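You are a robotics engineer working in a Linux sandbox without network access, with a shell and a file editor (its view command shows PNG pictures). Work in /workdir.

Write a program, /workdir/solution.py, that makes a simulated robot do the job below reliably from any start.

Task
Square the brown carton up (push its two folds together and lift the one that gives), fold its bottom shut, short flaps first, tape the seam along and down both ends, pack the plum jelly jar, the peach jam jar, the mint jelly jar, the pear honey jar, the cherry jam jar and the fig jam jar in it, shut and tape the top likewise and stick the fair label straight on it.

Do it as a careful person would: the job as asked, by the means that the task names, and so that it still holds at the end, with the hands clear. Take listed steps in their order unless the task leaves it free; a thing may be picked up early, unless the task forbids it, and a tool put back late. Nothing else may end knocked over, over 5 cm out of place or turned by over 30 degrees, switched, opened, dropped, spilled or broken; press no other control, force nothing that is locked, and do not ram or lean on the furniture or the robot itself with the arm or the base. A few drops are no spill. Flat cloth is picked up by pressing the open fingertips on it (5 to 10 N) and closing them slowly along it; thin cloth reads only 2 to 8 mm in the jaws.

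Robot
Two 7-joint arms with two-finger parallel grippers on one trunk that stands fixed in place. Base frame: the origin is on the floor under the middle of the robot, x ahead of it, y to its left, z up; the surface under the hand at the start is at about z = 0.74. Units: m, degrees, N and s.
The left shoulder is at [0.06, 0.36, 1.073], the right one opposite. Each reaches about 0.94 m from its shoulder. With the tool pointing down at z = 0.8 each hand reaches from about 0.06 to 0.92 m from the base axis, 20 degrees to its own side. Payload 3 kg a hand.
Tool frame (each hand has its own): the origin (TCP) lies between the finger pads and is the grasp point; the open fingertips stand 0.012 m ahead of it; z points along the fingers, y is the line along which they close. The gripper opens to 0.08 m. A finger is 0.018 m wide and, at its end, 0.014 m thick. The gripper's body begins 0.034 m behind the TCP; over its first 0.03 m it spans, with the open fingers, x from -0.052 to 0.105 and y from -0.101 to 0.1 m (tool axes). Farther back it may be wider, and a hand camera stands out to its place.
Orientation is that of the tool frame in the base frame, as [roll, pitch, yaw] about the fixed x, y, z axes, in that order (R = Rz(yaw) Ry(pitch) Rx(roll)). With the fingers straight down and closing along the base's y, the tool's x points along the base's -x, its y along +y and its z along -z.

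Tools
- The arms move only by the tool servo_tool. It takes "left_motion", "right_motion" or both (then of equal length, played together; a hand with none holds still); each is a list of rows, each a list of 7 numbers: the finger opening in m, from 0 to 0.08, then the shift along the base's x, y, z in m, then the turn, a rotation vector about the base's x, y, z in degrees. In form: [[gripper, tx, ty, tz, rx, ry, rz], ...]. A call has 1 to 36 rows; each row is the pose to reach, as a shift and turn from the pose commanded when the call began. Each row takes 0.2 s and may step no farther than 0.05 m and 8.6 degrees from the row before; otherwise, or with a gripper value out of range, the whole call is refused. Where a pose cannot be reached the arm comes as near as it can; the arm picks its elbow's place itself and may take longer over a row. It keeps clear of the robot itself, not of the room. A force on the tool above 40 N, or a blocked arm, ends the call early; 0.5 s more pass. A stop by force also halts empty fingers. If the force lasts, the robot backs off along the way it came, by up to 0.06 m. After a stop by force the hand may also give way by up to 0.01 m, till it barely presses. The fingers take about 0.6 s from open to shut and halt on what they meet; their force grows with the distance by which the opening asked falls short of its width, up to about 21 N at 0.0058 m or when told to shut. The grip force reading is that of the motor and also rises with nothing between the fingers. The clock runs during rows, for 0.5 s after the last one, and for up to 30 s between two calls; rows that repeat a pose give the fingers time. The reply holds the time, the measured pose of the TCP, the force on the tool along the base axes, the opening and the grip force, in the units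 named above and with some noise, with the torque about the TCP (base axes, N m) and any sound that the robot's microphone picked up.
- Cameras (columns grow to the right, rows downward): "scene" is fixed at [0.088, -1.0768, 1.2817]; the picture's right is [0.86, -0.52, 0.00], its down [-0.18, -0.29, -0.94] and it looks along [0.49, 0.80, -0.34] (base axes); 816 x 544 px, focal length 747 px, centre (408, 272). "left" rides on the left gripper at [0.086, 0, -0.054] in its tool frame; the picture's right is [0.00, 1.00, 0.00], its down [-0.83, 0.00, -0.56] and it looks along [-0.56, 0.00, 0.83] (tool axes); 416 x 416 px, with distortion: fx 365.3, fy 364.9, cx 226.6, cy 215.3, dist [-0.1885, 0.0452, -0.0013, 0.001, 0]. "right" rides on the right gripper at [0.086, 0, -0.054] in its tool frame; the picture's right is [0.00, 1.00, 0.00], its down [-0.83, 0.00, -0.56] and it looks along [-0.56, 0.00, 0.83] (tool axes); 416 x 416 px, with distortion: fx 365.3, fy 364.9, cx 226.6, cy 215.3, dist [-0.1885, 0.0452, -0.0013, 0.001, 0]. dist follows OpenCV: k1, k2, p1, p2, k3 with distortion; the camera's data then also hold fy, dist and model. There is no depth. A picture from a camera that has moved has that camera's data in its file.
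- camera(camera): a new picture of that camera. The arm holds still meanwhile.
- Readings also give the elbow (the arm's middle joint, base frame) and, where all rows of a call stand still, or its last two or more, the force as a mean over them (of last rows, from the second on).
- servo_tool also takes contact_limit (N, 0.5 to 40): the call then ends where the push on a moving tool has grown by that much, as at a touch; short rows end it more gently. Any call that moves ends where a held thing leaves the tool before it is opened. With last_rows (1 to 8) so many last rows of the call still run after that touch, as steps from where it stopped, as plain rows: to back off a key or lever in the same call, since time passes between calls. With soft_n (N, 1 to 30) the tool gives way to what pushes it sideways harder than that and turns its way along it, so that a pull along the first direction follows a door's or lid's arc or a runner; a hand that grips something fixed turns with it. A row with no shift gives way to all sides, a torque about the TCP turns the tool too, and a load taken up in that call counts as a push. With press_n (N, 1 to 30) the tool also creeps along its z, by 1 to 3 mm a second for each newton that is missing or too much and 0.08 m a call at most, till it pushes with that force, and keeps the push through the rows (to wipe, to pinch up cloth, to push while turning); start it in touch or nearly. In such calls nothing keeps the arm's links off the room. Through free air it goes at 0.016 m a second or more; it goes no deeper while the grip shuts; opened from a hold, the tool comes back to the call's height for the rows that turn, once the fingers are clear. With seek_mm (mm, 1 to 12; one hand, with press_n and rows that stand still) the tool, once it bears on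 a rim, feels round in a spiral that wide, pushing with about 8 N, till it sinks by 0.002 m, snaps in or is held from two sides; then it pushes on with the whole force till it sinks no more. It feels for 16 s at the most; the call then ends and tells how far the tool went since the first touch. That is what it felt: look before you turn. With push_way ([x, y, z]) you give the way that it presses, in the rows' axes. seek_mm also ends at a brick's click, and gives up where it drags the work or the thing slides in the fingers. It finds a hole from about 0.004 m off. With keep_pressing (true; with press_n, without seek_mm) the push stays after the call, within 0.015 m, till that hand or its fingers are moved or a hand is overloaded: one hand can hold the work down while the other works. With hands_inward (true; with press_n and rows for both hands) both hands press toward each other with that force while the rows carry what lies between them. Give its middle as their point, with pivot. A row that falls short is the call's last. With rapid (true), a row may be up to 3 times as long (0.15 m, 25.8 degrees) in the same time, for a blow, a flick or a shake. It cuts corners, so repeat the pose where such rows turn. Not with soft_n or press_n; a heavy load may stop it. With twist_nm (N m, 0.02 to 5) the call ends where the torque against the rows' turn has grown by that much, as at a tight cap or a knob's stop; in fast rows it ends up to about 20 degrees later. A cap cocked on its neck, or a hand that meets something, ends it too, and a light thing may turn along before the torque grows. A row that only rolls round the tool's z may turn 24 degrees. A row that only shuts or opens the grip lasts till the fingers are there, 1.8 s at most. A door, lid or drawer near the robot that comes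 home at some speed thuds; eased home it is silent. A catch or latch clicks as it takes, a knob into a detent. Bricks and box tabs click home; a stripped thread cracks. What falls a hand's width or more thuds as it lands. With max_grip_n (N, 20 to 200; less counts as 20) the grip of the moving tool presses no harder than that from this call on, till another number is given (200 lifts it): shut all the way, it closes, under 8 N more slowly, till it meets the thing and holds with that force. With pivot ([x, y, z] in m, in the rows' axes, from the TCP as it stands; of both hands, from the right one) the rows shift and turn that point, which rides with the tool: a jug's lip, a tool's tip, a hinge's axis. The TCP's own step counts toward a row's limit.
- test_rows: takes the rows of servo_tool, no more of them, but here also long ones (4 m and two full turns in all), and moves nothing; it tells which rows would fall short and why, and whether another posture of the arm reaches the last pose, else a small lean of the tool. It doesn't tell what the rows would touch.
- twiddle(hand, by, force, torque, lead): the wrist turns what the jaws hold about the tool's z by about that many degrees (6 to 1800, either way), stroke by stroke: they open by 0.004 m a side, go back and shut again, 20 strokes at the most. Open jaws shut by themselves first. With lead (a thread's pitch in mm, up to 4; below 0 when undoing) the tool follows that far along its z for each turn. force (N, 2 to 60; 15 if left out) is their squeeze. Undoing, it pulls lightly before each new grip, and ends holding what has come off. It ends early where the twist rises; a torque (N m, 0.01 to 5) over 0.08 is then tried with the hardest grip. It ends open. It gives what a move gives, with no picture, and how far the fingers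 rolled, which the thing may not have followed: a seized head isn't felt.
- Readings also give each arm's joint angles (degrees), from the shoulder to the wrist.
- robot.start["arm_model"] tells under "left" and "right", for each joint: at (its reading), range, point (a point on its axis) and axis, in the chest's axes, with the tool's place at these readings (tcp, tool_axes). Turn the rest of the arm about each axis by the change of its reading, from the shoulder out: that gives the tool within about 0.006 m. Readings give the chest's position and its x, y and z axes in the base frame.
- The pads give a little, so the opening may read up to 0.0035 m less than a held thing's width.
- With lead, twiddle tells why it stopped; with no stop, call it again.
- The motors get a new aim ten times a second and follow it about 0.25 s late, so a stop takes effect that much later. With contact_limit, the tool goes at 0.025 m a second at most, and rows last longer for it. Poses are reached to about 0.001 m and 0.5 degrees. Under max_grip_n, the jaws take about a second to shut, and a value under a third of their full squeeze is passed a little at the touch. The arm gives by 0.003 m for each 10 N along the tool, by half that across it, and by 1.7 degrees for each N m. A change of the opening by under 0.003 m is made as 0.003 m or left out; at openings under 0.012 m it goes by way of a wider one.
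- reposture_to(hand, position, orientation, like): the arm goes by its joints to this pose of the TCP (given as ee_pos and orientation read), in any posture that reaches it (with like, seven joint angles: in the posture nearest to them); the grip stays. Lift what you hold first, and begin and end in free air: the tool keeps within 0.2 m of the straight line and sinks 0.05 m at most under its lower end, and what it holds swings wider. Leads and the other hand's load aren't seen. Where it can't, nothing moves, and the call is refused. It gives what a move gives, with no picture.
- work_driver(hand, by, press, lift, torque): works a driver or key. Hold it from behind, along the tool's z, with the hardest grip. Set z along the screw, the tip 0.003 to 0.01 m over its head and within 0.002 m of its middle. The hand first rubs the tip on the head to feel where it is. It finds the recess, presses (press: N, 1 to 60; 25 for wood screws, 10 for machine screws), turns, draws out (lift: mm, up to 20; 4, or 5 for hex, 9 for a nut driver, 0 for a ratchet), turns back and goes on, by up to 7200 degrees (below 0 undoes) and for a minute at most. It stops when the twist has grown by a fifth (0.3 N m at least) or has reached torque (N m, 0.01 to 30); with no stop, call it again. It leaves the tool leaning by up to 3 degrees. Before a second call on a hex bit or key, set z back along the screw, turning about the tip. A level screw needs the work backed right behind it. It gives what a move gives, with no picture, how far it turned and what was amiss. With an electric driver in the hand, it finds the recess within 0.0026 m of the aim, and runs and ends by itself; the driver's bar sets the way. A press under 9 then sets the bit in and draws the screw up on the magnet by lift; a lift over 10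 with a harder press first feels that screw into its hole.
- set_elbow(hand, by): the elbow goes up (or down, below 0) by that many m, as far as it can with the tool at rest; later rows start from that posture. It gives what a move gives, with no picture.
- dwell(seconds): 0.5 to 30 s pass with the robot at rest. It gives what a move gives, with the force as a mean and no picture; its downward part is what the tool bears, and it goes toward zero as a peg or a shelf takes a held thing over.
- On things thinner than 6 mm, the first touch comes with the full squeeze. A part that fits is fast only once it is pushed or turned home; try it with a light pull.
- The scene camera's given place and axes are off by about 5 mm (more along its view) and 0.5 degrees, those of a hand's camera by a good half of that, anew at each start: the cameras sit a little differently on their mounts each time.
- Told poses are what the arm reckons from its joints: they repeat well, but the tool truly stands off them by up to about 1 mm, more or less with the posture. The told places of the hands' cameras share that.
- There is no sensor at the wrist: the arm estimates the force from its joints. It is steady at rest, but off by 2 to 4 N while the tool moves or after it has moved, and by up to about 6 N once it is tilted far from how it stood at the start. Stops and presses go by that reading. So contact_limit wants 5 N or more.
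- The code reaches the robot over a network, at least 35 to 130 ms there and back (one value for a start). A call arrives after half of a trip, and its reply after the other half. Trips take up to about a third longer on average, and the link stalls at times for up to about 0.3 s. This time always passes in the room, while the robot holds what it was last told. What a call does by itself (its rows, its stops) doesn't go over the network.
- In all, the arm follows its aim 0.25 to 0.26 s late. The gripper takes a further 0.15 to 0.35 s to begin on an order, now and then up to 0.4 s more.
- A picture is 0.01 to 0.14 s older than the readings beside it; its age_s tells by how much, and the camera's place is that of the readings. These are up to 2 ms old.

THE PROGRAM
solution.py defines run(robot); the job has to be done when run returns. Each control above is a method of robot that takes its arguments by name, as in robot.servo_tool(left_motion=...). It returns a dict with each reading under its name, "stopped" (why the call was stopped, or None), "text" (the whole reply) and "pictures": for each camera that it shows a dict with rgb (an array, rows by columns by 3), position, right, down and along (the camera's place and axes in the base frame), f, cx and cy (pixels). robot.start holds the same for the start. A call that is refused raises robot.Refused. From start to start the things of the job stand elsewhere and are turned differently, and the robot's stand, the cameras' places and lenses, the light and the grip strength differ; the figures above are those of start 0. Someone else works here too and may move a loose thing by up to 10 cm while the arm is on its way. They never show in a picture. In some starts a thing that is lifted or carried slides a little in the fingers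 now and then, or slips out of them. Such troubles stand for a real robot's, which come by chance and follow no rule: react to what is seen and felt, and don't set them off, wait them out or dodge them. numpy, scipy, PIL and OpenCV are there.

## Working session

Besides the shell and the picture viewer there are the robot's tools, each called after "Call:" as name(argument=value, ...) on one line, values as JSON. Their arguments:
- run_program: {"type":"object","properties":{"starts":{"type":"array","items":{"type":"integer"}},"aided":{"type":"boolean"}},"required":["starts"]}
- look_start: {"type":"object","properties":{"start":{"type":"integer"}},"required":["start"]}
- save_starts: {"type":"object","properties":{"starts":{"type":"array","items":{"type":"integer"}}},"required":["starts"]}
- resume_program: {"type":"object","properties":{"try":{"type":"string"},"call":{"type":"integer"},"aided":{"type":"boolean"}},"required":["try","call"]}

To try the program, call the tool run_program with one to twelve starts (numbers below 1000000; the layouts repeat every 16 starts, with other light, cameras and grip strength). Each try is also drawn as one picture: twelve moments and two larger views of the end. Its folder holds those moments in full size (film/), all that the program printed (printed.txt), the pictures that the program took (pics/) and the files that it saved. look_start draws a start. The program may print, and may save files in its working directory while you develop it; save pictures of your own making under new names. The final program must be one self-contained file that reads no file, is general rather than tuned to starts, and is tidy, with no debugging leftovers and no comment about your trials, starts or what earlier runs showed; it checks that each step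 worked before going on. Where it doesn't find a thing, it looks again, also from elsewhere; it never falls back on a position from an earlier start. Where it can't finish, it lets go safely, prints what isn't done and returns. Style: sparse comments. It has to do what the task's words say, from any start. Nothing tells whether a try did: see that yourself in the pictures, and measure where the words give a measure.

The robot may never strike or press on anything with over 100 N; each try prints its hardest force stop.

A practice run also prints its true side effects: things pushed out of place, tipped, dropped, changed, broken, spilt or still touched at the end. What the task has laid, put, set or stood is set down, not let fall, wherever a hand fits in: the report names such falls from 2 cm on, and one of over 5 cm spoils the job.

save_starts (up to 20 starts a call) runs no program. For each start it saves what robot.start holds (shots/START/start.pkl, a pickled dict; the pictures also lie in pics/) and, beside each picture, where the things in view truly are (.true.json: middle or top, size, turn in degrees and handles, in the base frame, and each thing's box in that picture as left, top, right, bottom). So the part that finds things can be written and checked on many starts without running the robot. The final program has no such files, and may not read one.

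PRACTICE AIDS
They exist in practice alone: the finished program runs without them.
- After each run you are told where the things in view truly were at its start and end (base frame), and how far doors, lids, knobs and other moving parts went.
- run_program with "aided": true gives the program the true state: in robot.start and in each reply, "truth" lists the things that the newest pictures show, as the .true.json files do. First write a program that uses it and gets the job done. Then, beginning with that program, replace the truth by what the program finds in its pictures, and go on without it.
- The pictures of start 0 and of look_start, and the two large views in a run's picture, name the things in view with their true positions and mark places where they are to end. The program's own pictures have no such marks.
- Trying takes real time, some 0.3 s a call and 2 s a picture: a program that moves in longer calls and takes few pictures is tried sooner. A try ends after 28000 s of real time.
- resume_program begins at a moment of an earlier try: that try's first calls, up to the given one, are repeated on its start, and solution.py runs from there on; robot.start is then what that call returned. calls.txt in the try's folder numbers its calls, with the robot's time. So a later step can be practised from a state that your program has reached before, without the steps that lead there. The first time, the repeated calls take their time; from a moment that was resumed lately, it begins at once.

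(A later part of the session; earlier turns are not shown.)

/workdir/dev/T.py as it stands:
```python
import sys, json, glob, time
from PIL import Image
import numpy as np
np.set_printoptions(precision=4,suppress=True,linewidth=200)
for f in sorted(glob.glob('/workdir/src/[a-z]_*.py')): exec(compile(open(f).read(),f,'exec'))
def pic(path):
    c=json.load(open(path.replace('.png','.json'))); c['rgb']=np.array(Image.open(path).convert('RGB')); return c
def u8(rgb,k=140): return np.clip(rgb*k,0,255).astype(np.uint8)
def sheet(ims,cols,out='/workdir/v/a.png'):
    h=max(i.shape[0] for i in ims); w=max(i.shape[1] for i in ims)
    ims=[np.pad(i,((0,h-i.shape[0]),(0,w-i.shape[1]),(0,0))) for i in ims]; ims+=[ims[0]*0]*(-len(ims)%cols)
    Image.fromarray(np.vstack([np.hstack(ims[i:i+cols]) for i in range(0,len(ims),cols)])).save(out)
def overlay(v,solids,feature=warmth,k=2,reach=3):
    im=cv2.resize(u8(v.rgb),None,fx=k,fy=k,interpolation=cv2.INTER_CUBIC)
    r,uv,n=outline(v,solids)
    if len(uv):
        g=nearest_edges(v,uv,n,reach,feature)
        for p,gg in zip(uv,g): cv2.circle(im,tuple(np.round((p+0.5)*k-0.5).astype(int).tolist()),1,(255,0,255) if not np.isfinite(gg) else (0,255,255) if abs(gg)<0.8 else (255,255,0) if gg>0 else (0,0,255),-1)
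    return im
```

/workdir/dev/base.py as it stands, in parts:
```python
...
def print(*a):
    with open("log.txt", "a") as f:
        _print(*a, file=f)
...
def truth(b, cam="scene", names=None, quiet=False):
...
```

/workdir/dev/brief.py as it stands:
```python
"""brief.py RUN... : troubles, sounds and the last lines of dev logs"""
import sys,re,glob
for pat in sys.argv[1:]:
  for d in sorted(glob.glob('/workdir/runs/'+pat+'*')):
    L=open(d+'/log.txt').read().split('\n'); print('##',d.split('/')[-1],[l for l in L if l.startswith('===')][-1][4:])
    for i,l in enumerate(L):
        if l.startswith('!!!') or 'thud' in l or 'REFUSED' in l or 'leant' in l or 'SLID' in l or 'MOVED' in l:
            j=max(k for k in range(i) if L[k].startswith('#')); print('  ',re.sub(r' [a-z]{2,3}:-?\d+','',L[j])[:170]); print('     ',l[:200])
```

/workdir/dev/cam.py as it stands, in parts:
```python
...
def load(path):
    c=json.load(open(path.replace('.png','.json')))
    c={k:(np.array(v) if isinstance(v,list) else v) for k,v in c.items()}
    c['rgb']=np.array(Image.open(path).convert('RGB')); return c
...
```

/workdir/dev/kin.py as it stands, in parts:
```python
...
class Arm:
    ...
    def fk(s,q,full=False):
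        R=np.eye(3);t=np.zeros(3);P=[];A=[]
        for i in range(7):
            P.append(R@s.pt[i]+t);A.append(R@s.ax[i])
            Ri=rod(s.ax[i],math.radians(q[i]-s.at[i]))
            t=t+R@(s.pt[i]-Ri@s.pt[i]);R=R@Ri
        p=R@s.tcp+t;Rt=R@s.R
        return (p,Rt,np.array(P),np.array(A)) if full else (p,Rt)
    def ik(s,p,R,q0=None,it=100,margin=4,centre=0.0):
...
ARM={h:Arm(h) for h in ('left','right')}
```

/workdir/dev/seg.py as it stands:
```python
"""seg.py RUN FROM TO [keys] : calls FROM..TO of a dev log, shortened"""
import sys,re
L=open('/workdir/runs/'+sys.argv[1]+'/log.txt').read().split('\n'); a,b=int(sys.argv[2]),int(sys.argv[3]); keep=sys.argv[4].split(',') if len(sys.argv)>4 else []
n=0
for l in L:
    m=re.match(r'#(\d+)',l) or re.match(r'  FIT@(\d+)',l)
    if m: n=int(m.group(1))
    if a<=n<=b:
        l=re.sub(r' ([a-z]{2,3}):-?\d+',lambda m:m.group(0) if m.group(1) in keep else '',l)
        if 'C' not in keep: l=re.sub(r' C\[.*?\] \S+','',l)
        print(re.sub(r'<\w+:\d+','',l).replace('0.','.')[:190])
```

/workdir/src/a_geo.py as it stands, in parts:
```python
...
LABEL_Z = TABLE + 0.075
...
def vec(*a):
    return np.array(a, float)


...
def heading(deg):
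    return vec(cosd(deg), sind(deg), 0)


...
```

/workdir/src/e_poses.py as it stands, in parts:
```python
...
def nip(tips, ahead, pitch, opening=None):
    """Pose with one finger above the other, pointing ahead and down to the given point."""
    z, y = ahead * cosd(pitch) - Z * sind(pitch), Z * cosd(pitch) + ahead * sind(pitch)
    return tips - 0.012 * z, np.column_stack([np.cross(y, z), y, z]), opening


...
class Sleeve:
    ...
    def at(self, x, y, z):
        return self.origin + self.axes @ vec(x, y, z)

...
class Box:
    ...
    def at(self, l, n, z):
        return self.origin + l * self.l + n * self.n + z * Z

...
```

```bash
cd /workdir; python dev/brief.py 065 | cut -c1-165 | awk '!seen[$0]++' | grep -v "row 7" | head -120
```

```text
## 065_start48 STEP 13 end, after call 488, real 2456 s
   #11 8s take_jar:868<park_jars:890 | l [0.677,0.186,0.827] F[0,-1,0] o0.0741 m63/2  C[0.719,0.002,0.742] -93.0/0
          MOVED plum jelly jar [0.672 0.185 0.772] -> [0.748 0.233 0.772] -41.0 0
   #13 11s shut:542<take_jar:870 | l [0.677,0.186,0.798] F[-1,-1,1] o0.0000 m60/2  C[0.719,0.002,0.742] -93.0/0
      !!! TROUBLE in making room round the carton: the fingers missed a jar
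   #234 387s lay_tape:1226<tape:1186 | r [0.499,-0.4,1.146] F[-2,-2,-1] o0.0220 m36/4  C[0.666,-0.169,0.859] -8.0/90
          TEXT the left forearm leant on something, up to 9 N
## 065_start49 STEP 9 packing the jars, after call 284, real 1201 s
   #337 576s take_jar:868<pack:920 | r [0.747,-0.72,0.828] F[0,1,0] o0.0739 m33/4  C[0.669,-0.173,0.787] 172.0/90
          MOVED pear honey jar [ 0.746 -0.721  0.773] -> [ 0.786 -0.758  0.772] -154.0 0
   #339 579s shut:542<take_jar:870 | r [0.748,-0.72,0.803] F[-1,-1,-1] o0.0000 m32/2  C[0.669,-0.173,0.787] 172.0/90
      !!! TROUBLE in packing the jars: the fingers missed a jar
   #362 607s take_jar:864<pack:920 | r [0.752,-0.769,0.943] F[0,0,-2] o0.0739 m-1/4 q[-28,71,-10,24,9,85,-46]  C[0.669,-0.173,0.787] 172.0/90 
   #385 635s take_jar:864<pack:920 | r [0.752,-0.769,0.943] F[-1,0,-2] o0.0739 m1/4 q[-28,69,-9,27,8,84,-46]  C[0.669,-0.173,0.787] 172.0/90 
   #408 661s take_jar:864<pack:920 | r [0.75,-0.769,0.943] F[0,0,-1] o0.0739 m0/4 q[-28,70,-8,26,8,85,-47]  C[0.669,-0.173,0.787] 172.0/90 
   #431 693s take_jar:864<pack:920 | r [0.753,-0.768,0.943] F[0,-1,0] o0.0739 m1/4 q[-28,70,-8,26,7,84,-46]  C[0.669,-0.173,0.787] 172.0/90 
   #454 719s take_jar:864<pack:920 | r [0.752,-0.768,0.944] F[0,1,0] o0.0739 m5/4 q[-28,67,-8,30,7,82,-46]  C[0.669,-0.173,0.787] 172.0/90 
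   #477 747s take_jar:864<pack:920 | r [0.75,-0.77,0.943] F[-1,2,0] o0.0739 m2/4 q[-28,69,-9,27,8,84,-47]  C[0.669,-0.173,0.787] 172.0/90 
   #500 776s take_jar:864<pack:920 | r [0.751,-0.768,0.944] F[-1,1,-2] o0.0739 m1/4 q[-28,69,-10,27,9,84,-47]  C[0.669,-0.173,0.787] 172.0/90 
   #523 804s take_jar:864<pack:920 | r [0.751,-0.769,0.943] F[-2,1,0] o0.0739 m3/4 q[-28,69,-10,28,9,84,-47]  C[0.669,-0.173,0.787] 172.0/90 
   #546 830s take_jar:864<pack:920 | r [0.752,-0.768,0.942] F[0,0,-2] o0.0739 m1/4 q[-28,70,-10,26,9,84,-46]  C[0.669,-0.173,0.787] 172.0/90 
   #569 858s take_jar:864<pack:920 | r [0.752,-0.768,0.943] F[0,1,-2] o0.0739 m3/4 q[-28,68,-9,29,8,83,-46]  C[0.669,-0.173,0.787] 172.0/90 
   #592 885s take_jar:864<pack:920 | r [0.751,-0.768,0.943] F[0,1,0] o0.0739 m3/4 q[-27,68,-11,29,10,83,-47]  C[0.669,-0.173,0.787] 172.0/90 
## 065_start50 STEP 13 end, after call 490, real 2627 s
   #210 364s lay_tape:1226<tape:1186 | r [0.5,-0.4,1.146] F[2,-2,-2] o0.0220 m35/4  C[0.662,-0.171,0.859] -8.0/90
          TEXT the left forearm leant on something, up to 12 N
   #317 554s put_down:785<pack:923 | l [0.63,-0.125,0.885] F[-1,-2,-2] o0.0506 m48/4  C[0.684,-0.178,0.787] 172.0/90
          SLID mint jelly jar [-0.3  0.3  4.1]
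   #339 597s pack:921 | r [0.674,-0.72,0.908] F[0,0,-2] o0.0000 m55/2 
      !!! TROUBLE in packing the jars: stopped in row 3 (right hand): the held thing left the tool; the commanded pose is now the measured one
   #369 637s lower:529<set_down:789 | r [0.75,-0.085,0.813] F[-2,-2,1] o0.0506 m45/2 
          SLID cherry jam jar [-1.   0.3  4.5]
## 065_start51 STEP 13 end, after call 479, real 2713 s
   #136 232s stand_up:1018 | l [0.502,-0.051,0.913] F[1,-3,-2] o0.0598 m45/4  C[0.69,-0.075,0.742] -90.0/0
      !!! TROUBLE in standing it bottom up: the carton isn't where it was
   #225 408s lay_tape:1226<tape:1186 | r [0.501,-0.399,1.145] F[1,0,-5] o0.0221 m35/4  C[0.66,-0.168,0.859] -9.0/90
          TEXT the left forearm leant on something, up to 8 N
## 065_start52 STEP 13 end, after call 480, real 2542 s
   #136 225s stand_up:1018 | l [0.505,-0.052,0.911] F[-3,3,-1] o0.0599 m46/4  C[0.694,-0.07,0.742] -88.0/0
   #226 395s lay_tape:1226<tape:1186 | r [0.499,-0.4,1.145] F[-3,3,-4] o0.0220 m36/4  C[0.661,-0.171,0.859] -9.0/90
          TEXT the left forearm leant on something, up to 7 N
## 065_start53 STEP 12 sticking the label on, after call 471, real 2431 s
   #14 13s park_jars:891 | l [0.614,0.164,0.898] F[-2,0,-2] o0.0213 m55/4  C[0.68,-0.084,0.742] -64.0/0
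      !!! TROUBLE in making room round the carton: stopped in row 3 (left hand): the held thing left the tool; the commanded pose is now the measured one
   #232 389s lay_tape:1226<tape:1186 | r [0.471,-0.057,1.113] F[1,-2,-4] o0.0220 m23/4  C[0.667,-0.169,0.859] -8.0/90
          TEXT the left forearm leant on something, up to 16 N
      !!! TROUBLE in taping the bottom: stopped in row 5 (left hand): the arm was blocked (hand on something outside); the commanded pose is now the measured one
   #234 391s attempt:760<let_go:773 | r [0.471,-0.057,1.212] F[-1,-2,-3] o0.0235 m29/4  C[0.666,-0.17,0.859] -8.0/90
          SLID red tape gun [-4.3 -4.2 -2.5]
          TEXT the left forearm leant on something, up to 6 N
   #235 396s put_down:785<attempt:760 | r [0.799,-0.508,0.785] F[0,-3,-2] o0.0220 m44/2  C[0.667,-0.17,0.859] -8.0/90
          SLID red tape gun [1.4 4.2 1.7]
   #358 610s put_down:785<pack:923 | l [0.616,-0.119,0.885] F[-1,-1,-3] o0.0508 m49/2  C[0.667,-0.172,0.787] 172.0/90
          SLID mint jelly jar [ 0.1 -0.5  3.5]
   #392 680s put_down:785<pack:923 | r [0.726,-0.133,0.886] F[0,-1,-2] o0.0508 m58/2  C[0.667,-0.171,0.787] 172.0/90
          SLID fig jam jar [0.6 0.6 8.4]
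   #482 857s peel_label:1247<stick_label:1294 | l [0.85,0.3,0.873] F[-2,-2,-1] o0.0005 m0/6 q[-5,71,8,36,-160,-33,51]  C[0.668,-0.171,0.787] 172.0/90
      !!! TROUBLE in sticking the label on: left hand out of reach, approached as far as the arm can: row 11 (row 11: joint 5, 6 at its end (1 is at the shoulder); s
   #505 891s held_label:1258<stick_label:1295 | r [0.731,-0.113,1.04] F[-2,-3,1] o0.0800 m52/4  C[0.668,-0.171,0.787] 172.0/90
      !!! TROUBLE in sticking the label on: the label isn't in the fingers
   #529 929s held_label:1258<stick_label:1295 | r [0.731,-0.113,1.041] F[-2,-4,0] o0.0800 m51/4  C[0.668,-0.171,0.787] 172.0/90
   #551 980s press_label:1309<stick_label:1300 | r [0.58,-0.45,1.1] F[0,-1,0] o0.0800 m54/4  C[0.671,-0.173,0.787] 171.0/90
      !!! TROUBLE in sticking the label on: the label is askew
## 065_start54 STEP 13 end, after call 463, real 2419 s
   #210 361s lay_tape:1226<tape:1186 | r [0.5,-0.4,1.146] F[-1,2,-4] o0.0220 m36/4  C[0.661,-0.17,0.859] -8.0/90
## 065_start55 STEP 13 end, after call 532, real 2742 s
   #136 230s stand_up:1018 | l [0.503,-0.05,0.911] F[0,2,2] o0.0594 m45/4  C[0.686,-0.071,0.742] -89.0/0
   #207 358s lay_tape:1199<tape:1186 | r [0.81,-0.475,0.949] F[-2,2,1] o0.0000 m49/4  C[0.659,-0.169,0.859] -10.0/90
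          TEXT heard: thud
      !!! TROUBLE in taping the bottom: stopped in row 3 (right hand): the held thing left the tool; the commanded pose is now the measured one
   #214 369s reposture:550<attempt:760 | l [0.58,0.32,1.099] F[-1,0,1] o0.0519 m53/4 q[-16,-6,20,121,2,65,3]  C[0.655,-0.167,0.859] -10.0/90
          MOVED red tape gun [ 0.839 -0.505  0.919] -> [ 0.85  -0.478  0.769] 14.0 0
   #391 706s take_jar:868<pack:920 | r [0.596,-0.719,0.827] F[-2,1,1] o0.0738 m57/2 
          MOVED fig jam jar [ 0.595 -0.719  0.773] -> [ 0.622 -0.644  0.772] -144.0 0
   #393 709s shut:542<take_jar:870 | r [0.596,-0.719,0.802] F[-1,3,1] o0.0000 m54/2 
## 065_start56 STEP 13 end, after call 585, real 3024 s
   #136 229s stand_up:1018 | l [0.504,-0.056,0.912] F[-1,1,-1] o0.0601 m47/4  C[0.695,-0.072,0.742] -88.0/0
   #214 366s press_until:1162<lay_tape:1201 | r [0.77,-0.11,1.044] F[7,0,-3] o0.0230 m65/2  C[0.657,-0.168,0.859] -11.0/90
          SLID red tape gun [-0.4  2.7 -1.4]
   #219 375s lay_tape:1209<tape:1186 | r [0.758,-0.108,1.099] F[4,1,10] o0.0218 m55/7  C[0.658,-0.168,0.859] -11.0/90
          SLID red tape gun [-2.5 -1.3  1.2]
   #232 410s lay_tape:1226<tape:1186 | r [0.501,-0.399,1.145] F[0,2,-4] o0.0226 m35/4  C[0.66,-0.167,0.859] -10.0/90
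          TEXT the left forearm leant on something, up to 5 N
   #235 417s lower:529<set_down:789 | r [0.711,-0.527,0.765] F[0,2,-2] o0.0226 m45/6  C[0.66,-0.167,0.859] -10.0/90
          SLID red tape gun [-0.5 -2.9  0.6]
   #266 465s press_until:1162<lay_tape:1201 | r [0.775,-0.106,1.043] F[7,-1,-4] o0.0226 m63/2  C[0.66,-0.167,0.859] -10.0/90
          SLID red tape gun [ 0.3  2.9 -2.1]
   #269 468s press_until:1162<lay_tape:1201 | r [0.766,-0.104,1.043] F[8,0,-4] o0.0238 m65/2  C[0.66,-0.167,0.859] -10.0/90
      !!! TROUBLE in taping the bottom: the tape doesn't take on the far end
   #271 470s attempt:760<let_go:773 | r [0.764,-0.104,1.142] F[0,1,-6] o0.0222 m64/7  C[0.66,-0.167,0.859] -10.0/90
          SLID red tape gun [-3.9 -2.7  1.6]
   #313 539s lay_tape:1203<tape:1186 | r [0.768,-0.103,1.077] F[4,-1,-7] o0.0226 m69/2  C[0.659,-0.163,0.859] -11.0/90
          SLID red tape gun [-0.5  3.6 -0.6]
   #330 584s put_down:785<put_gun_back:1155 | r [0.715,-0.526,0.786] F[-2,1,-2] o0.0218 m47/6  C[0.662,-0.162,0.859] -11.0/90
          SLID red tape gun [-0.2 -3.6  1.8]
   #518 943s lay_tape:1203<tape:1186 | r [0.783,-0.111,1.004] F[5,1,-8] o0.0226 m61/2  C[0.682,-0.177,0.787] 172.0/90
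          SLID red tape gun [-0.2  3.3 -0.6]
   #529 972s lay_tape:1221<tape:1186 | r [0.412,-0.056,0.868] F[-6,1,-4] o0.0230 m17/4  C[0.682,-0.177,0.787] 172.0/90
          SLID red tape gun [-0.5 -3.6 -0.2]
## 065_start57 STEP 13 end, after call 486, real 2507 s
   #33 41s take_jar:868<park_jars:890 | l [0.851,0.142,0.827] F[-1,-1,1] o0.0741 m38/2  C[0.75,-0.028,0.742] -90.0/0
          MOVED mint jelly jar [0.852 0.143 0.772] -> [0.794 0.13  0.773] -73.0 0
   #34 43s take_jar:869<park_jars:890 | l [0.851,0.143,0.798] F[-2,0,0] o0.0741 m34/2  C[0.75,-0.028,0.742] -90.0/0
          MOVED mint jelly jar [0.794 0.13  0.773] -> [0.773 0.125 0.772] -73.0 0
   #35 44s shut:542<take_jar:870 | l [0.851,0.143,0.798] F[-3,0,0] o0.0000 m34/2  C[0.75,-0.028,0.742] -90.0/0
   #233 380s lay_tape:1226<tape:1186 | r [0.5,-0.4,1.145] F[0,2,-1] o0.0218 m36/4  C[0.662,-0.17,0.859] -9.0/90
          TEXT the left forearm leant on something, up to 11 N
## 065_start65 STEP 13 end, after call 485, real 2390 s
   #11 8s take_jar:868<park_jars:890 | l [0.627,0.16,0.827] F[1,1,0] o0.0740 m58/4  C[0.713,-0.047,0.742] -100.0/0
          MOVED plum jelly jar [0.63  0.163 0.772] -> [0.599 0.118 0.772] -51.0 0
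   #12 9s take_jar:869<park_jars:890 | l [0.627,0.159,0.817] F[1,1,-1] o0.0740 m58/4  C[0.713,-0.047,0.742] -100.0/0
      !!! TROUBLE in making room round the carton: stopped in row 1 (left hand): the force on the tool changed by as much as was asked; the commanded pose now lies o
   #232 379s lay_tape:1226<tape:1186 | r [0.499,-0.4,1.145] F[-1,-2,-5] o0.0222 m35/4  C[0.662,-0.168,0.859] -9.0/90
          TEXT the left forearm leant on something, up to 4 N
## 065_start67 STEP 13 end, after call 485, real 2552 s
   #22 25s take_jar:868<park_jars:890 | l [0.761,0.142,0.827] F[1,-1,0] o0.0739 m48/2  C[0.739,-0.021,0.742] -103.0/0
          MOVED peach jam jar [0.764 0.143 0.772] -> [0.818 0.127 0.772] -51.0 0
   #23 27s take_jar:869<park_jars:890 | l [0.762,0.142,0.798] F[2,-2,2] o0.0739 m45/2  C[0.739,-0.021,0.742] -103.0/0
          MOVED peach jam jar [0.818 0.127 0.772] -> [0.824 0.125 0.772] -51.0 0
   #24 29s shut:542<take_jar:870 | l [0.762,0.142,0.798] F[2,-2,2] o0.0000 m45/2  C[0.739,-0.021,0.742] -103.0/0
```

```bash
cd /workdir && for s in 51 52 55 56 48 50; do echo "== $s"; python dev/seg.py 065_start$s 131 137 C | grep -E "FIT|reposture|stand_up" | cut -c1-200; done
```

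```text
== 51
  FIT@133 [ .7009 -.0524] [-89.1  92. ] share [.89] sd [.2 .3] [.1 .2] err [-.1 -.4] dyaw -.1  C[.701,-.052,.742] -89.0/0
#134 225s stand_up:1015 | l [.479,.18,1.049] F[0,-3,-1] o.0598 m16/2 | r [.662,-.292,1.2] F[0,-2,2] o.0799 m63/4  C[.701,-.052,.742] -89.0/0
#135 230s reposture:550 | l [.502,-.05,.981] F[0,-4,-2] o.0598 m43/4 q[74,16,-19,131,-112,61,61]  C[.69,-.075,.742] -9.0/0
#136 232s stand_up:1018 | l [.502,-.051,.913] F[1,-3,-2] o.0598 m45/4  C[.69,-.075,.742] -9.0/0
  FIT@137 [ .6889 -.0756] [-9.4  71.3] share [.8] sd [.5 .4] [.2 .2] err [-1.1 -.6] dyaw -.4  C[.69,-.075,.742] -9.0/0
== 52
  FIT@133 [ .7037 -.0553] [-89.4  92.2] share [.93] sd [.2 .3] [.1 .2] err [.7 .7] dyaw -.4  C[.703,-.056,.742] -89.0/0
#134 218s stand_up:1015 | l [.48,.181,1.05] F[-1,2,-2] o.0599 m17/2 | r [.666,-.295,1.2] F[0,2,1] o.0795 m63/4  C[.703,-.056,.742] -89.0/0
#135 223s reposture:550 | l [.505,-.051,.982] F[-3,4,-3] o.0599 m43/4 q[76,16,-21,131,-112,60,61]  C[.694,-.07,.742] -88.0/0
#136 225s stand_up:1018 | l [.505,-.052,.911] F[-3,3,-1] o.0599 m46/4  C[.694,-.07,.742] -88.0/0
  FIT@137 [ .6943 -.071 ] [-88.2  69.4] share [.84] sd [.4 .3] [.1 .2] err [ .3 -1. ] dyaw -.2  C[.694,-.07,.742] -88.0/0
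== 55
  FIT@133 [ .7012 -.0532] [-89.6  92.1] share [.94] sd [.2 .3] [.1 .2] err [.2 .8] dyaw -.6  C[.701,-.054,.742] -89.0/0
#134 223s stand_up:1015 | l [.48,.18,1.05] F[1,2,0] o.0594 m17/2 | r [.663,-.293,1.201] F[-1,1,-1] o.0801 m63/4  C[.701,-.054,.742] -89.0/0
#135 228s reposture:550 | l [.502,-.049,.982] F[2,3,0] o.0594 m42/4 q[74,15,-19,131,-112,61,60]  C[.686,-.071,.742] -89.0/0
#136 230s stand_up:1018 | l [.503,-.05,.911] F[0,2,2] o.0594 m45/4  C[.686,-.071,.742] -89.0/0
  FIT@137 [ .686  -.0703] [-88.7  72.1] share [.82] sd [.4 .4] [.2 .2] err [.  .7] dyaw .3  C[.686,-.071,.742] -89.0/0
== 56
  FIT@133 [ .7035 -.0556] [-88.3  92.2] share [.76] sd [.3 .3] [.1 .2] err [-.5  1.4] dyaw -.3  C[.704,-.057,.742] -88.0/0
#134 223s stand_up:1015 | l [.48,.179,1.049] F[0,-1,0] o.0601 m16/2 | r [.665,-.295,1.201] F[2,0,0] o.0796 m63/4  C[.704,-.057,.742] -88.0/0
#135 228s reposture:550 | l [.505,-.056,.982] F[0,0,-2] o.0601 m44/4 q[75,17,-20,129,-110,61,60]  C[.695,-.072,.742] -88.0/0
#136 229s stand_up:1018 | l [.504,-.056,.912] F[-1,1,-1] o.0601 m47/4  C[.695,-.072,.742] -88.0/0
  FIT@137 [ .6948 -.0701] [-87.5  7.7] share [.84] sd [.4 .4] [.2 .2] err [-.2  1.9] dyaw .5  C[.695,-.072,.742] -88.0/0
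== 48
== 50
  FIT@133 [ .6998 -.0537] [-89.4  91.7] share [.76] sd [.2 .3] [.1 .2] err [-.2  .3] dyaw -.4  C[.7,-.054,.742] -89.0/0
#134 213s stand_up:1015 | l [.481,.18,1.05] F[1,0,1] o.0601 m15/2 | r [.661,-.294,1.201] F[-1,0,-1] o.0801 m64/4  C[.7,-.054,.742] -89.0/0
#135 218s reposture:550 | l [.501,-.052,.982] F[0,0,-2] o.0601 m43/4 q[76,16,-20,131,-112,61,60]  C[.7,-.054,.742] -89.0/0
#136 220s stand_up:1018 | l [.5,-.051,.911] F[-1,1,-1] o.0601 m45/4  C[.7,-.054,.742] -89.0/0
  FIT@137 [ .7    -.0546] [-89.2  92.7] share [.86] sd [.3 .5] [.2 .3] err [ .  -.6] dyaw -.2  C[.7,-.054,.742] -89.0/0
```

```bash
cd /workdir && sed -n '134,136p' runs/065_start51/calls.txt | cut -c1-250; cat dev/kin.py; grep -h "reposture:" runs/065_start5[0-2]/log.txt | cut -c1-140 | sed -E 's/ F\[.*\] o[0-9.]+//' | head -14
```

```text
134 225.2 s servo_tool
135 230.5 s reposture_to
136 231.7 s servo_tool
import numpy as np, pickle, math
from scipy.spatial.transform import Rotation as Rot
S=pickle.load(open('/workdir/shots/0/start.pkl','rb'))
CH=np.array(S['chest position'])
def rod(a,t):
    K=np.array([[0,-a[2],a[1]],[a[2],0,-a[0]],[-a[1],a[0],0]])
    return np.eye(3)+math.sin(t)*K+(1-math.cos(t))*K@K
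class Arm:
    def __init__(s,h):
        m=S['arm_model'][h]; s.at=np.array(m['at']); s.rng=np.array(m['range']); s.pt=np.array(m['point'])+CH
        s.ax=np.array(m['axis']); s.ax/=np.linalg.norm(s.ax,axis=1)[:,None]; s.tcp=np.array(m['tcp'])+CH; s.R=Rot.from_matrix(np.array(m['tool_axes']).T).as_matrix()
    def fk(s,q,full=False):
        R=np.eye(3);t=np.zeros(3);P=[];A=[]
        for i in range(7):
            P.append(R@s.pt[i]+t);A.append(R@s.ax[i])
            Ri=rod(s.ax[i],math.radians(q[i]-s.at[i]))
            t=t+R@(s.pt[i]-Ri@s.pt[i]);R=R@Ri
        p=R@s.tcp+t;Rt=R@s.R
        return (p,Rt,np.array(P),np.array(A)) if full else (p,Rt)
    def ik(s,p,R,q0=None,it=100,margin=4,centre=0.0):
        q=np.array(s.at if q0 is None else q0,float)
        lo,hi=s.rng[:,0]+margin,s.rng[:,1]-margin
        lo[3]=28
        for _ in range(it):
            pp,RR,P,A=s.fk(q,True)
            e=np.r_[p-pp,0.2*Rot.from_matrix(R@RR.T).as_rotvec()]
            if np.linalg.norm(e)<1e-4: break
            J=np.vstack([np.cross(A,pp-P).T,0.2*A.T])
            w=np.ones(7)
            for k in range(3):
                Jw=J*w
                dq=w*(Jw.T@np.linalg.solve(Jw@Jw.T+1e-4*np.eye(6),e))
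                bad=((q<=lo+1e-6)&(dq<0))|((q>=hi-1e-6)&(dq>0))
                if not bad.any(): break
                w[bad]=0
            dq=np.degrees(dq); dq*=min(1,15/max(1e-9,np.abs(dq).max()))
            q=np.clip(q+dq,lo,hi)
        return q,np.linalg.norm(e)
    def best(s,p,R,n=25,seed=0):
        rs=np.random.RandomState(seed);out=[]
        for k in range(n):
            q0=s.at+rs.randn(7)*np.array([30,20,40,20,70,40,90])*(k>0)
            q,e=s.ik(p,R,np.clip(q0,s.rng[:,0]+5,s.rng[:,1]-5))
            if e<5e-4: out.append((min((q-s.rng[:,0]).min(),(s.rng[:,1]-q).min()),q))
        out.sort(key=lambda a:-a[0]); return out
ARM={h:Arm(h) for h in ('left','right')}
#135 218s reposture:550<stand_up:1017 | l [0.501,-0.052,0.982] m43/4 q[76,16,-20,131,-112,61,60]  C[0.7,-0.054,0.742] -89.
#145 237s reposture:550<stand_up:1023 | l [0.585,0.127,1.224] m68/4 q[24,2,0,93,0,84,-31]  C[0.657,-0.172,0.859] -8.0/90 b
#231 396s reposture:550<turn_over:1082 | l [0.7,0.069,1.002] m59/2 q[-9,40,22,92,72,75,-128]  C[0.662,-0.171,0.859] -8.0/
#233 401s reposture:550<turn_over:1082 | r [0.651,-0.266,1.002] m57/4 q[-25,24,16,116,79,80,-138]  C[0.662,-0.171,0.859] -
#241 422s reposture:550<turn_over:1092 | l [0.575,-0.029,1.175] m57/4 q[23,16,17,82,-5,82,-15]  C[0.672,-0.254,0.787] 172.0
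#242 425s reposture:550<turn_over:1092 | r [0.574,-0.331,1.176] m61/4 q[21,-9,-16,113,-2,76,-50]  C[0.672,-0.254,0.787] 172
#346 605s reposture:550<attempt:760 | l [0.581,0.32,1.1] m53/4 q[-12,-6,16,121,2,65,3]  btf:-67
#347 607s reposture:550<attempt:760 | r [0.58,-0.45,1.1] m54/4 q[-3,-5,-7,120,-1,65,-9]  btf:-67
#464 810s reposture:550<peel_label:1244 | l [0.615,0.241,0.892] m42/4 q[25,16,-12,132,-113,26,51]  C[0.683,-0.178,0.787] 17
#480 848s reposture:550<lay_label:1279 | l [0.58,0.32,1.099] m53/4 q[-10,-6,14,121,2,65,3]  C[0.683,-0.178,0.787] 171.0/90 
#135 230s reposture:550<stand_up:1017 | l [0.502,-0.05,0.981] m43/4 q[74,16,-19,131,-112,61,61]  C[0.69,-0.075,0.742] -90
#144 243s reposture:550<attempt:760 | l [0.58,0.32,1.1] m53/4 q[-8,-6,13,121,1,65,3]  C[0.69,-0.075,0.742] -90.0/0 bbf:2 b
#145 245s reposture:550<attempt:760 | r [0.58,-0.451,1.1] m54/4 q[-8,-5,-2,120,0,65,-10]  C[0.69,-0.075,0.742] -90.0/0 bbf
#150 255s reposture:550<stand_up:1017 | l [0.49,-0.121,0.974] m52/4 q[69,22,-8,121,-108,64,56]  C[0.69,-0.075,0.742] -90.0
```

```bash
cd /workdir && for d in runs/064* runs/065*; do echo -n "${d: -7} "; grep -E "peel_label|held_label|lay_label" $d/log.txt | grep "| l " | head -14 | sed -E 's/.*\| l \[([^]]*)\] F[^ ]* o[0-9.]+ m(-?[0-9]+\/[0-9])( q\[[^]]*\])?.*/\2\3/' | tr '\n' ' '; echo; done; python dev/seg.py 065_start53 476 559 | grep -v "^  *$" | cut -c1-150 | head -70
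```

```text
start32 30/4 47/4 57/2 q[-5,42,18,95,-97,33,21] 44/2 44/2 47/2 52/2 58/2 61/5 59/5 52/5 52/5 52/5 56/4 
start33 44/4 35/4 18/5 q[-92,60,74,143,-145,24,-10] 12/5 12/5 30/5 38/5 36/4 38/2 37/2 34/5 34/5 35/5 49/2 
start34 57/4 49/4 42/4 q[25,16,-12,132,-113,26,51] 44/5 43/5 49/6 49/6 46/4 51/6 51/6 52/6 52/6 54/6 54/6 
start35 65/2 67/4 54/4 q[-12,27,26,119,-105,39,37] 53/5 53/5 64/2 63/4 59/4 57/5 55/5 47/5 48/5 48/5 54/4 
start36 66/2 65/4 51/5 q[-11,26,24,120,-113,32,38] 45/5 44/5 59/6 58/6 58/6 60/5 57/5 49/5 50/5 50/5 56/4 
start37 40/4 55/4 23/6 q[-30,52,29,87,-122,-10,-6] 17/6 18/6 37/2 41/2 43/6 60/5 57/5 50/5 50/5 50/5 56/4 
start38 63/2 69/2 49/5 q[-12,28,22,116,-115,29,36] 45/5 45/5 56/6 56/6 56/6 61/5 58/5 50/5 51/5 50/5 56/4 
start39 60/2 64/2 56/5 q[-12,31,25,113,-108,35,33] 52/5 52/5 59/2 64/6 65/6 59/5 56/5 49/5 50/5 50/5 55/4 
start40 
start41 64/2 64/4 24/5 q[-31,31,37,118,-139,20,38] 24/5 24/5 45/6 43/6 41/6 59/5 57/5 50/5 50/5 50/5 55/4 
start48 27/4 46/4 56/2 q[-7,42,21,95,-98,34,20] 44/2 44/2 46/2 51/2 57/2 58/5 56/5 49/5 50/5 50/5 55/4 
start49 
start50 56/4 49/4 42/4 q[25,16,-12,132,-113,26,51] 44/5 44/5 49/6 50/6 45/4 50/6 50/6 51/6 51/6 53/6 54/6 
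start51 68/2 66/4 54/4 q[-8,26,22,119,-104,37,38] 54/5 54/5 64/2 63/4 60/4 59/5 58/5 50/5 51/5 51/5 56/4 
start52 66/2 66/4 50/5 q[-12,26,24,120,-113,31,38] 45/5 45/5 59/6 58/6 58/6 59/5 56/5 49/5 49/5 49/5 55/4 
start53 35/4 55/4 23/6 q[-31,52,30,87,-119,-9,-9] 16/6 16/6 0/6 q[-5,71,8,36,-160,-33,51] 38/4 63/6 q[8,27,32,103,-87,30,4] 62/5 37/4 63/6 q[8,27,31,103,-86,30,4] 62/5 
start54 62/2 68/2 50/5 q[-13,28,23,116,-114,30,36] 45/5 44/5 57/6 57/6 57/6 60/5 58/5 51/5 51/5 51/5 57/4 
start55 63/2 68/2 58/5 q[-5,30,16,113,-106,31,34] 53/5 53/5 59/6 60/6 60/6 60/5 58/5 50/5 50/5 50/5 55/4 
start56 69/2 64/4 52/5 q[-4,24,17,121,-111,30,40] 47/5 47/5 57/6 57/6 57/4 61/2 59/2 53/5 53/5 53/5 58/4 
start57 66/2 64/4 25/5 q[-31,30,37,118,-139,20,38] 23/5 22/5 45/6 43/6 41/6 59/5 57/5 49/5 50/5 50/5 57/4 
start65 44/4 35/4 19/5 q[-92,62,74,143,-144,24,-13] 13/5 13/5 31/5 39/5 36/4 36/2 35/2 33/2 33/2 35/5 46/2 
start67 68/2 67/4 55/4 q[-7,26,20,119,-103,36,37] 54/5 54/5 64/6 63/4 60/4 60/2 59/2 51/5 51/5 51/5 58/4 
#476 844s peel_label:1233 | l [.821,.288,.977] F[-1,0,0] o.0798 m35/4 | r [.579,-.45,1.1] F[-2,0,1] o.0800 m54/4 
  FIT@477 [.879  .2899] [-21.] share [.97] sd [.3 .3] [.4] err [1.  .9] dyaw -.0 
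#478 846s peel_label:1243 | l [.777,.329,.973] F[-1,-1,-2] o.0302 m55/4 
#479 849s reposture:550 | l [.796,.322,.893] F[-2,-2,1] o.0302 m23/6 q[-31,52,30,87,-119,-9,-9] 
#480 852s peel_label:1245 | l [.841,.304,.835] F[-2,-2,-1] o.0302 m16/6 
#481 854s shut:542 | l [.841,.304,.835] F[-2,-2,0] o.0005 m16/6 
#482 857s peel_label:1247 | l [.85,.3,.873] F[-2,-2,-1] o.0005 m0/6 q[-5,71,8,36,-160,-33,51] 
    TEXT left hand out of reach, approached as far as the arm can: row 11 (row 11: joint 5, 6 at its end (1 is at the shoulder); short by .005 m and .
!!! TROUBLE in sticking the label on: left hand out of reach, approached as far as the arm can: row 11 (row 11: joint 5, 6 at its end (1 is at the sho
#483 858s wait:546 | l [.849,.3,.873] F[-3,-2,-1] o.0005 m0/6 q[-5,71,7,36,-160,-33,51] | r [.579,-.45,1.1] F[0,-2,0] o.0800 m54/4 
#484 859s attempt:760 | r [.579,-.45,1.149] F[-1,0,1] o.0800 m59/4 
#485 860s attempt:760 | r [.579,-.45,1.149] F[-1,-1,2] o.0800 m59/4 
#486 861s wait:546 | l [.849,.3,.873] F[-2,-2,-1] o.0005 m0/6 q[-5,70,7,37,-160,-33,51] | r [.579,-.45,1.149] F[-1,-1,2] o.0800 m59/4 
#487 862s attempt:760 | l [.816,.313,.908] F[-3,-2,-2] o.0155 m5/5 q[-12,54,14,64,-159,-24,45] 
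#488 864s attempt:760 | l [.814,.313,1.003] F[-2,-2,1] o.0155 m0/6 q[-9,48,11,59,-162,-32,54] 
    TEXT left hand out of reach, approached as far as the arm can: row 3 (row 3: joint 5, 6 at its end (1 is at the shoulder); short by .033 m and 1.0
#489 868s reposture:550 | l [.58,.32,1.1] F[0,0,-1] o.0155 m53/4 q[-16,-6,20,121,2,65,2]  
#490 870s reposture:550 | r [.58,-.45,1.1] F[0,-2,2] o.0800 m54/4 q[-6,-5,-4,120,0,65,-10] 
#491 872s overlook:825 | l [.572,.053,1.151] F[-2,0,-1] o.0800 m73/4 | r [.572,-.248,1.151] F[0,-2,1] o.0800 m59/4 
  FIT@493 [ .6771 -.0975] [-7.9 92.5 9.  9.  9.  9. ] share [.86] sd [.3 .2] [.2 .3 8.  8.  8.  8. ] err [ 2.  -.4] dyaw .1 
#494 874s stick_label:1291 | l [.58,.321,1.1] F[-2,1,-1] o.0800 m53/4 | r [.58,-.451,1.1] F[-1,0,1] o.0800 m54/4 
#495 877s laid_label:1283 | r [.611,-.054,1.011] F[0,-2,1] o.0800 m69/4 
#497 879s laid_label:1283 | r [.604,-.134,1.061] F[0,0,2] o.0800 m63/4 
  FIT@498 [.7575 .4129] [-157.8] share [.2] sd [9.4 4.8] [4.5] err [167.5 131.9] dyaw -247.8 
#499 882s peel_label:1233 | l [.819,.29,.976] F[-1,0,0] o.0800 m38/4 | r [.58,-.45,1.1] F[0,0,2] o.0800 m54/4 
#501 885s reposture:550 | l [.664,-.062,1.027] F[-2,-2,1] o.0800 m63/6 q[8,27,32,103,-87,30,4] 
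#502 886s held_label:1256 | l [.664,-.061,.928] F[-3,-2,2] o.0000 m62/5 
#503 890s held_label:1258 | r [.713,-.12,1.04] F[0,-3,0] o.0800 m58/4 
  FIT@504 [-.0092 -.0061] [4.2 7.5] share [.08, .08, .04] sd [2.2 2.3] [2.8 2.9] held [-.0092 -.0061  4.162   7.4643] 
#505 891s held_label:1258 | r [.731,-.113,1.04] F[-2,-3,1] o.0800 m52/4 
  FIT@506 [ .0005 -.0027] [9.4 7.7] share [.09, .11, .07] sd [1.5 1.7] [2. 3.] held [ .0005 -.0027  9.3749  7.7497] 
!!! TROUBLE in sticking the label on: the label isn't in the fingers
#507 892s wait:546 | l [.664,-.061,.928] F[-2,-2,1] o.0000 m62/5 | r [.731,-.113,1.041] F[-1,-2,1] o.0800 m52/4 
#508 894s attempt:760 | r [.73,-.113,1.09] F[0,-2,0] o.0800 m46/4 
#509 894s attempt:760 | r [.73,-.113,1.091] F[0,-2,0] o.0800 m46/4 
#510 896s wait:546 | l [.664,-.061,.928] F[-2,-2,1] o.0000 m62/5 | r [.73,-.113,1.091] F[0,-2,0] o.0800 m46/4 
#511 897s attempt:760 | l [.626,-.055,.96] F[-2,-2,0] o.0150 m63/6 
#512 898s attempt:760 | l [.626,-.056,1.08] F[-2,-2,0] o.0150 m62/6 
#513 901s reposture:550 | l [.58,.32,1.1] F[1,-1,-1] o.0150 m53/4 q[-13,-6,16,121,2,65,3] 
#514 904s reposture:550 | r [.58,-.45,1.1] F[0,-2,0] o.0800 m54/4 q[-11,-5,2,120,0,65,-10] 
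#515 906s overlook:825 | l [.572,.053,1.149] F[0,0,-2] o.0795 m73/4 | r [.572,-.248,1.151] F[-1,-2,1] o.0800 m59/4 
  FIT@517 [ .6772 -.0982] [-8.  92.4 9.  9.  9.  9. ] share [.76] sd [.3 .2] [.2 .3 8.  8.  8.  8. ] err [ 2.  -1.2] dyaw .0 
#518 908s stick_label:1291 | l [.58,.32,1.1] F[-1,-1,0] o.0795 m53/4 | r [.58,-.45,1.1] F[0,-2,0] o.0800 m54/4 
#519 912s laid_label:1283 | r [.611,-.056,1.011] F[-2,-1,0] o.0800 m69/4 
#521 915s laid_label:1283 | r [.605,-.134,1.06] F[0,-1,2] o.0800 m63/4 
  FIT@522 [.7849 .4035] [62.4] share [.03] sd [9.3 7.2] [5.] err [195.9 123.5] dyaw -27.6 
#523 917s peel_label:1233 | l [.819,.29,.976] F[-1,-1,0] o.0795 m37/4 | r [.58,-.449,1.101] F[0,-1,0] o.0800 m54/4 
#525 920s reposture:550 | l [.664,-.062,1.027] F[-4,-1,0] o.0795 m63/6 q[8,27,31,103,-86,30,4] 
#526 923s held_label:1256 | l [.663,-.062,.928] F[-2,-1,2] o.0000 m62/5 
#527 927s held_label:1258 | r [.714,-.121,1.041] F[-1,-1,1] o.0800 m58/4 
  FIT@528 [ .0032 -.    ] [1.1 7.7] share [.01, .03, .04] sd [4.6 8. ] [9.5 2.9] held [ .0032 -.      1.1436  7.672 ] 
#529 929s held_label:1258 | r [.731,-.113,1.041] F[-2,-4,0] o.0800 m51/4 
  FIT@530 [-.0015 -.0043] [.5 8. ] share [.03, .03, .01] sd [5.6 1.7] [8.3 3. ] held [-.0015 -.0043  .5099  8.    ] 
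!!! TROUBLE in sticking the label on: the label isn't in the fingers
#531 930s wait:546 | l [.663,-.062,.928] F[-2,-1,1] o.0000 m62/5 | r [.731,-.113,1.041] F[-2,-4,0] o.0800 m51/4 
#532 931s attempt:760 | r [.731,-.113,1.091] F[1,-1,0] o.0800 m46/4 
#533 932s attempt:760 | r [.731,-.113,1.091] F[1,-2,1] o.0800 m46/4 
#534 933s wait:546 | l [.663,-.062,.928] F[-2,-1,1] o.0000 m62/5 | r [.731,-.113,1.091] F[1,-2,1] o.0800 m46/4 
#535 935s attempt:760 | l [.626,-.057,.959] F[-2,-2,2] o.0150 m63/6 
#536 937s attempt:760 | l [.625,-.057,1.079] F[-4,-2,0] o.0150 m62/6 
#537 940s reposture:550 | l [.58,.32,1.1] F[1,-2,-1] o.0150 m53/4 q[-12,-6,16,121,2,65,3] 
#538 942s reposture:550 | r [.58,-.45,1.1] F[0,-3,1] o.0800 m54/4 q[-12,-5,2,120,0,65,-10] 
#539 945s overlook:825 | l [.572,.052,1.15] F[-1,0,0] o.0800 m73/4 | r [.572,-.248,1.151] F[-2,-2,0] o.0800 m59/4 
  FIT@541 [ .6767 -.0976] [-7.9 92.7 9.  9.  9.  9. ] share [.86] sd [.3 .2] [.2 .3 8.  8.  8.  8. ] err [ 1.8 -.6] dyaw .1 
#542 948s stick_label:1291 | l [.58,.32,1.101] F[-1,-1,0] o.0800 m53/4 | r [.58,-.45,1.1] F[1,-1,2] o.0800 m54/4 
#543 951s laid_label:1283 | r [.61,-.053,1.01] F[0,-1,1] o.0800 m69/4 
  FIT@544 [ .6828 -.1141] [142.1] share [.99] sd [.3 .3] [.4] err [ .8 -.1] dyaw 18.1 
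#545 956s press_label:1307 | r [.653,-.091,.867] F[0,-2,1] o.0400 m60/2 
#546 964s press_label:1308 | r [.713,-.136,.847] F[-2,-1,10] o.0400 m53/2 
#547 965s press_label:1308 | r [.712,-.137,.854] F[-2,-2,-1] o.0400 m54/2 
```

```bash
cd /workdir && cat > /tmp/lp.py <<'E'
import sys; sys.path.insert(0,'/workdir/dev')
exec(open('/workdir/dev/T.py').read())
import kin
A=kin.ARM['left']
def mg(q):
    m=np.minimum(q-A.rng[:,0],A.rng[:,1]-q); m[3]=min(q[3]-25,m[3]); return m
def manifold(p,R):
    out=[]
    rs=np.random.RandomState(0)
    for k in range(260):
        q0=np.array([rs.uniform(-100,100),rs.uniform(0,80),rs.uniform(-100,100),100,rs.uniform(-160,160),rs.uniform(-20,60),rs.uniform(-200,110)])
        q,e=A.ik(p,R,q0,margin=0)
        if e<5e-4 and q[1]>-20: out.append(q)
    return out
for L in (5,1,9,0):
    T=json.load(open(f'/workdir/runs/014_start{L}/truth.json')); lab=vec(*T['fair label']['centre'][:2],T['fair label']['yaw']+90)
    ahead=heading(lab[2]); at=lambda al,up,pi: nip(vec(*lab[:2],LABEL_Z+up)+al*ahead,ahead,pi)
    way=[at(-0.032,0.0,40),at(-0.018,0.058,45),at(-0.04,0.14,45)]
    print('layout',L,lab)
    rows=[]
    for q in manifold(*way[0][:2]):
        el=A.fk(q,True)[2][3]; qs=[q]
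        for w in way[1:]: qs.append(A.ik(w[0],w[1],qs[-1],margin=0)[0])
        if q[5]>0: rows.append((round(el[1],2),round(el[2],2),q.round().astype(int).tolist(),qs[-1].round().astype(int).tolist(),round(min(mg(x).min() for x in qs))))
    rows.sort(key=lambda r:r[0]); last=None
    for r in rows:
        if r[1]>1.05 and (last is None or r[0]-last>0.045): print('  ',*r); last=r[0]
E
python /tmp/lp.py
```

```text
layout 5 [  0.878   0.289 -21.   ]
   0.14 1.06 [55, 87, -72, 91, 140, 52, -172] [59, 77, -82, 96, 120, 60, -161] 12
   0.2 1.15 [42, 66, -49, 87, 126, 36, -188] [49, 52, -57, 94, 101, 38, -169] 21
   0.25 1.19 [27, 56, -27, 84, 118, 24, -198] [33, 41, -34, 94, 87, 25, -170] 11
   0.31 1.2 [11, 53, -4, 82, 110, 13, -207] [17, 36, -12, 95, 73, 16, -168] 2
   0.5 1.12 [-35, 71, 41, 79, -103, 1, -40] [-45, 55, 54, 95, -70, 14, -68] 28
   0.55 1.06 [-48, 86, 63, 83, -113, 17, -53] [-53, 71, 72, 94, -91, 29, -63] 13
layout 1 [  0.645   0.315 -17.   ]
   0.06 1.14 [84, 73, -70, 140, 151, 60, -190] [94, 64, -92, 144, 121, 58, -177] 13
   0.11 1.23 [75, 55, -65, 138, 148, 50, -205] [93, 36, -88, 141, 116, 36, -190] 4
   0.28 1.33 [32, 26, -28, 133, 150, 31, 119] [-53, 11, 62, 130, 138, -1, 119] 0
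   0.33 1.33 [11, 23, -8, 132, 153, 27, 108] [-53, 11, 62, 130, 138, -1, 119] 0
   0.39 1.33 [-14, 24, 16, 130, 158, 23, 94] [-53, 11, 62, 130, 138, -1, 119] 0
   0.6 1.22 [-69, 55, 60, 129, -164, 20, 17] [-74, 24, 67, 129, -140, -1, 16] 0
   0.65 1.15 [-78, 69, 65, 131, -154, 26, -7] [-86, 40, 78, 136, -118, 12, -17] 10
layout 9 [0.778 0.27  0.   ]
   0.08 1.1 [73, 78, -65, 108, 141, 29, -163] [78, 59, -74, 115, 108, 29, -148] 21
   0.14 1.19 [58, 58, -49, 103, 148, 16, -192] [44, 29, -29, 111, 96, -3, -163] 16
   0.3 1.26 [16, 41, -10, 99, -164, 9, 85] [27, 30, -24, 95, -159, -13, 82] 0
   0.35 1.26 [2, 40, 4, 101, -153, 12, 65] [29, 30, -32, 100, -130, -13, 52] 11
   0.4 1.26 [-16, 42, 22, 104, -145, 18, 46] [-1, 23, 2, 112, -97, 1, 7] 19
   0.45 1.24 [-28, 46, 35, 106, -142, 23, 33] [-24, 26, 28, 113, -100, 9, 3] 22
   0.5 1.21 [-42, 55, 50, 109, -141, 31, 20] [-45, 34, 53, 114, -105, 21, -3] 23
   0.56 1.16 [-52, 68, 62, 111, -142, 40, 6] [-59, 51, 72, 116, -112, 37, -10] 22
layout 0 [ 0.89   0.277 24.   ]
   0.14 1.07 [55, 83, -58, 81, 66, 10, -78] [61, 69, -67, 89, 60, 24, -81] 16
   0.2 1.15 [40, 66, -44, 87, -21, 1, -14] [35, 43, -33, 93, -25, 14, -27] 33
   0.25 1.18 [27, 58, -29, 82, -64, 9, 15] [18, 39, -12, 90, -52, 21, -11] 41
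   0.3 1.19 [15, 55, -11, 80, -81, 18, 20] [7, 38, 1, 89, -63, 25, -6] 44
   0.35 1.19 [-1, 55, 12, 80, -97, 29, 20] [-8, 40, 21, 88, -76, 33, -2] 44
   0.4 1.17 [-15, 60, 32, 81, -109, 40, 17] [-22, 46, 41, 87, -89, 43, -1] 39
   0.45 1.13 [-28, 70, 53, 83, -123, 52, 11] [-34, 58, 63, 88, -104, 56, -2] 29
```

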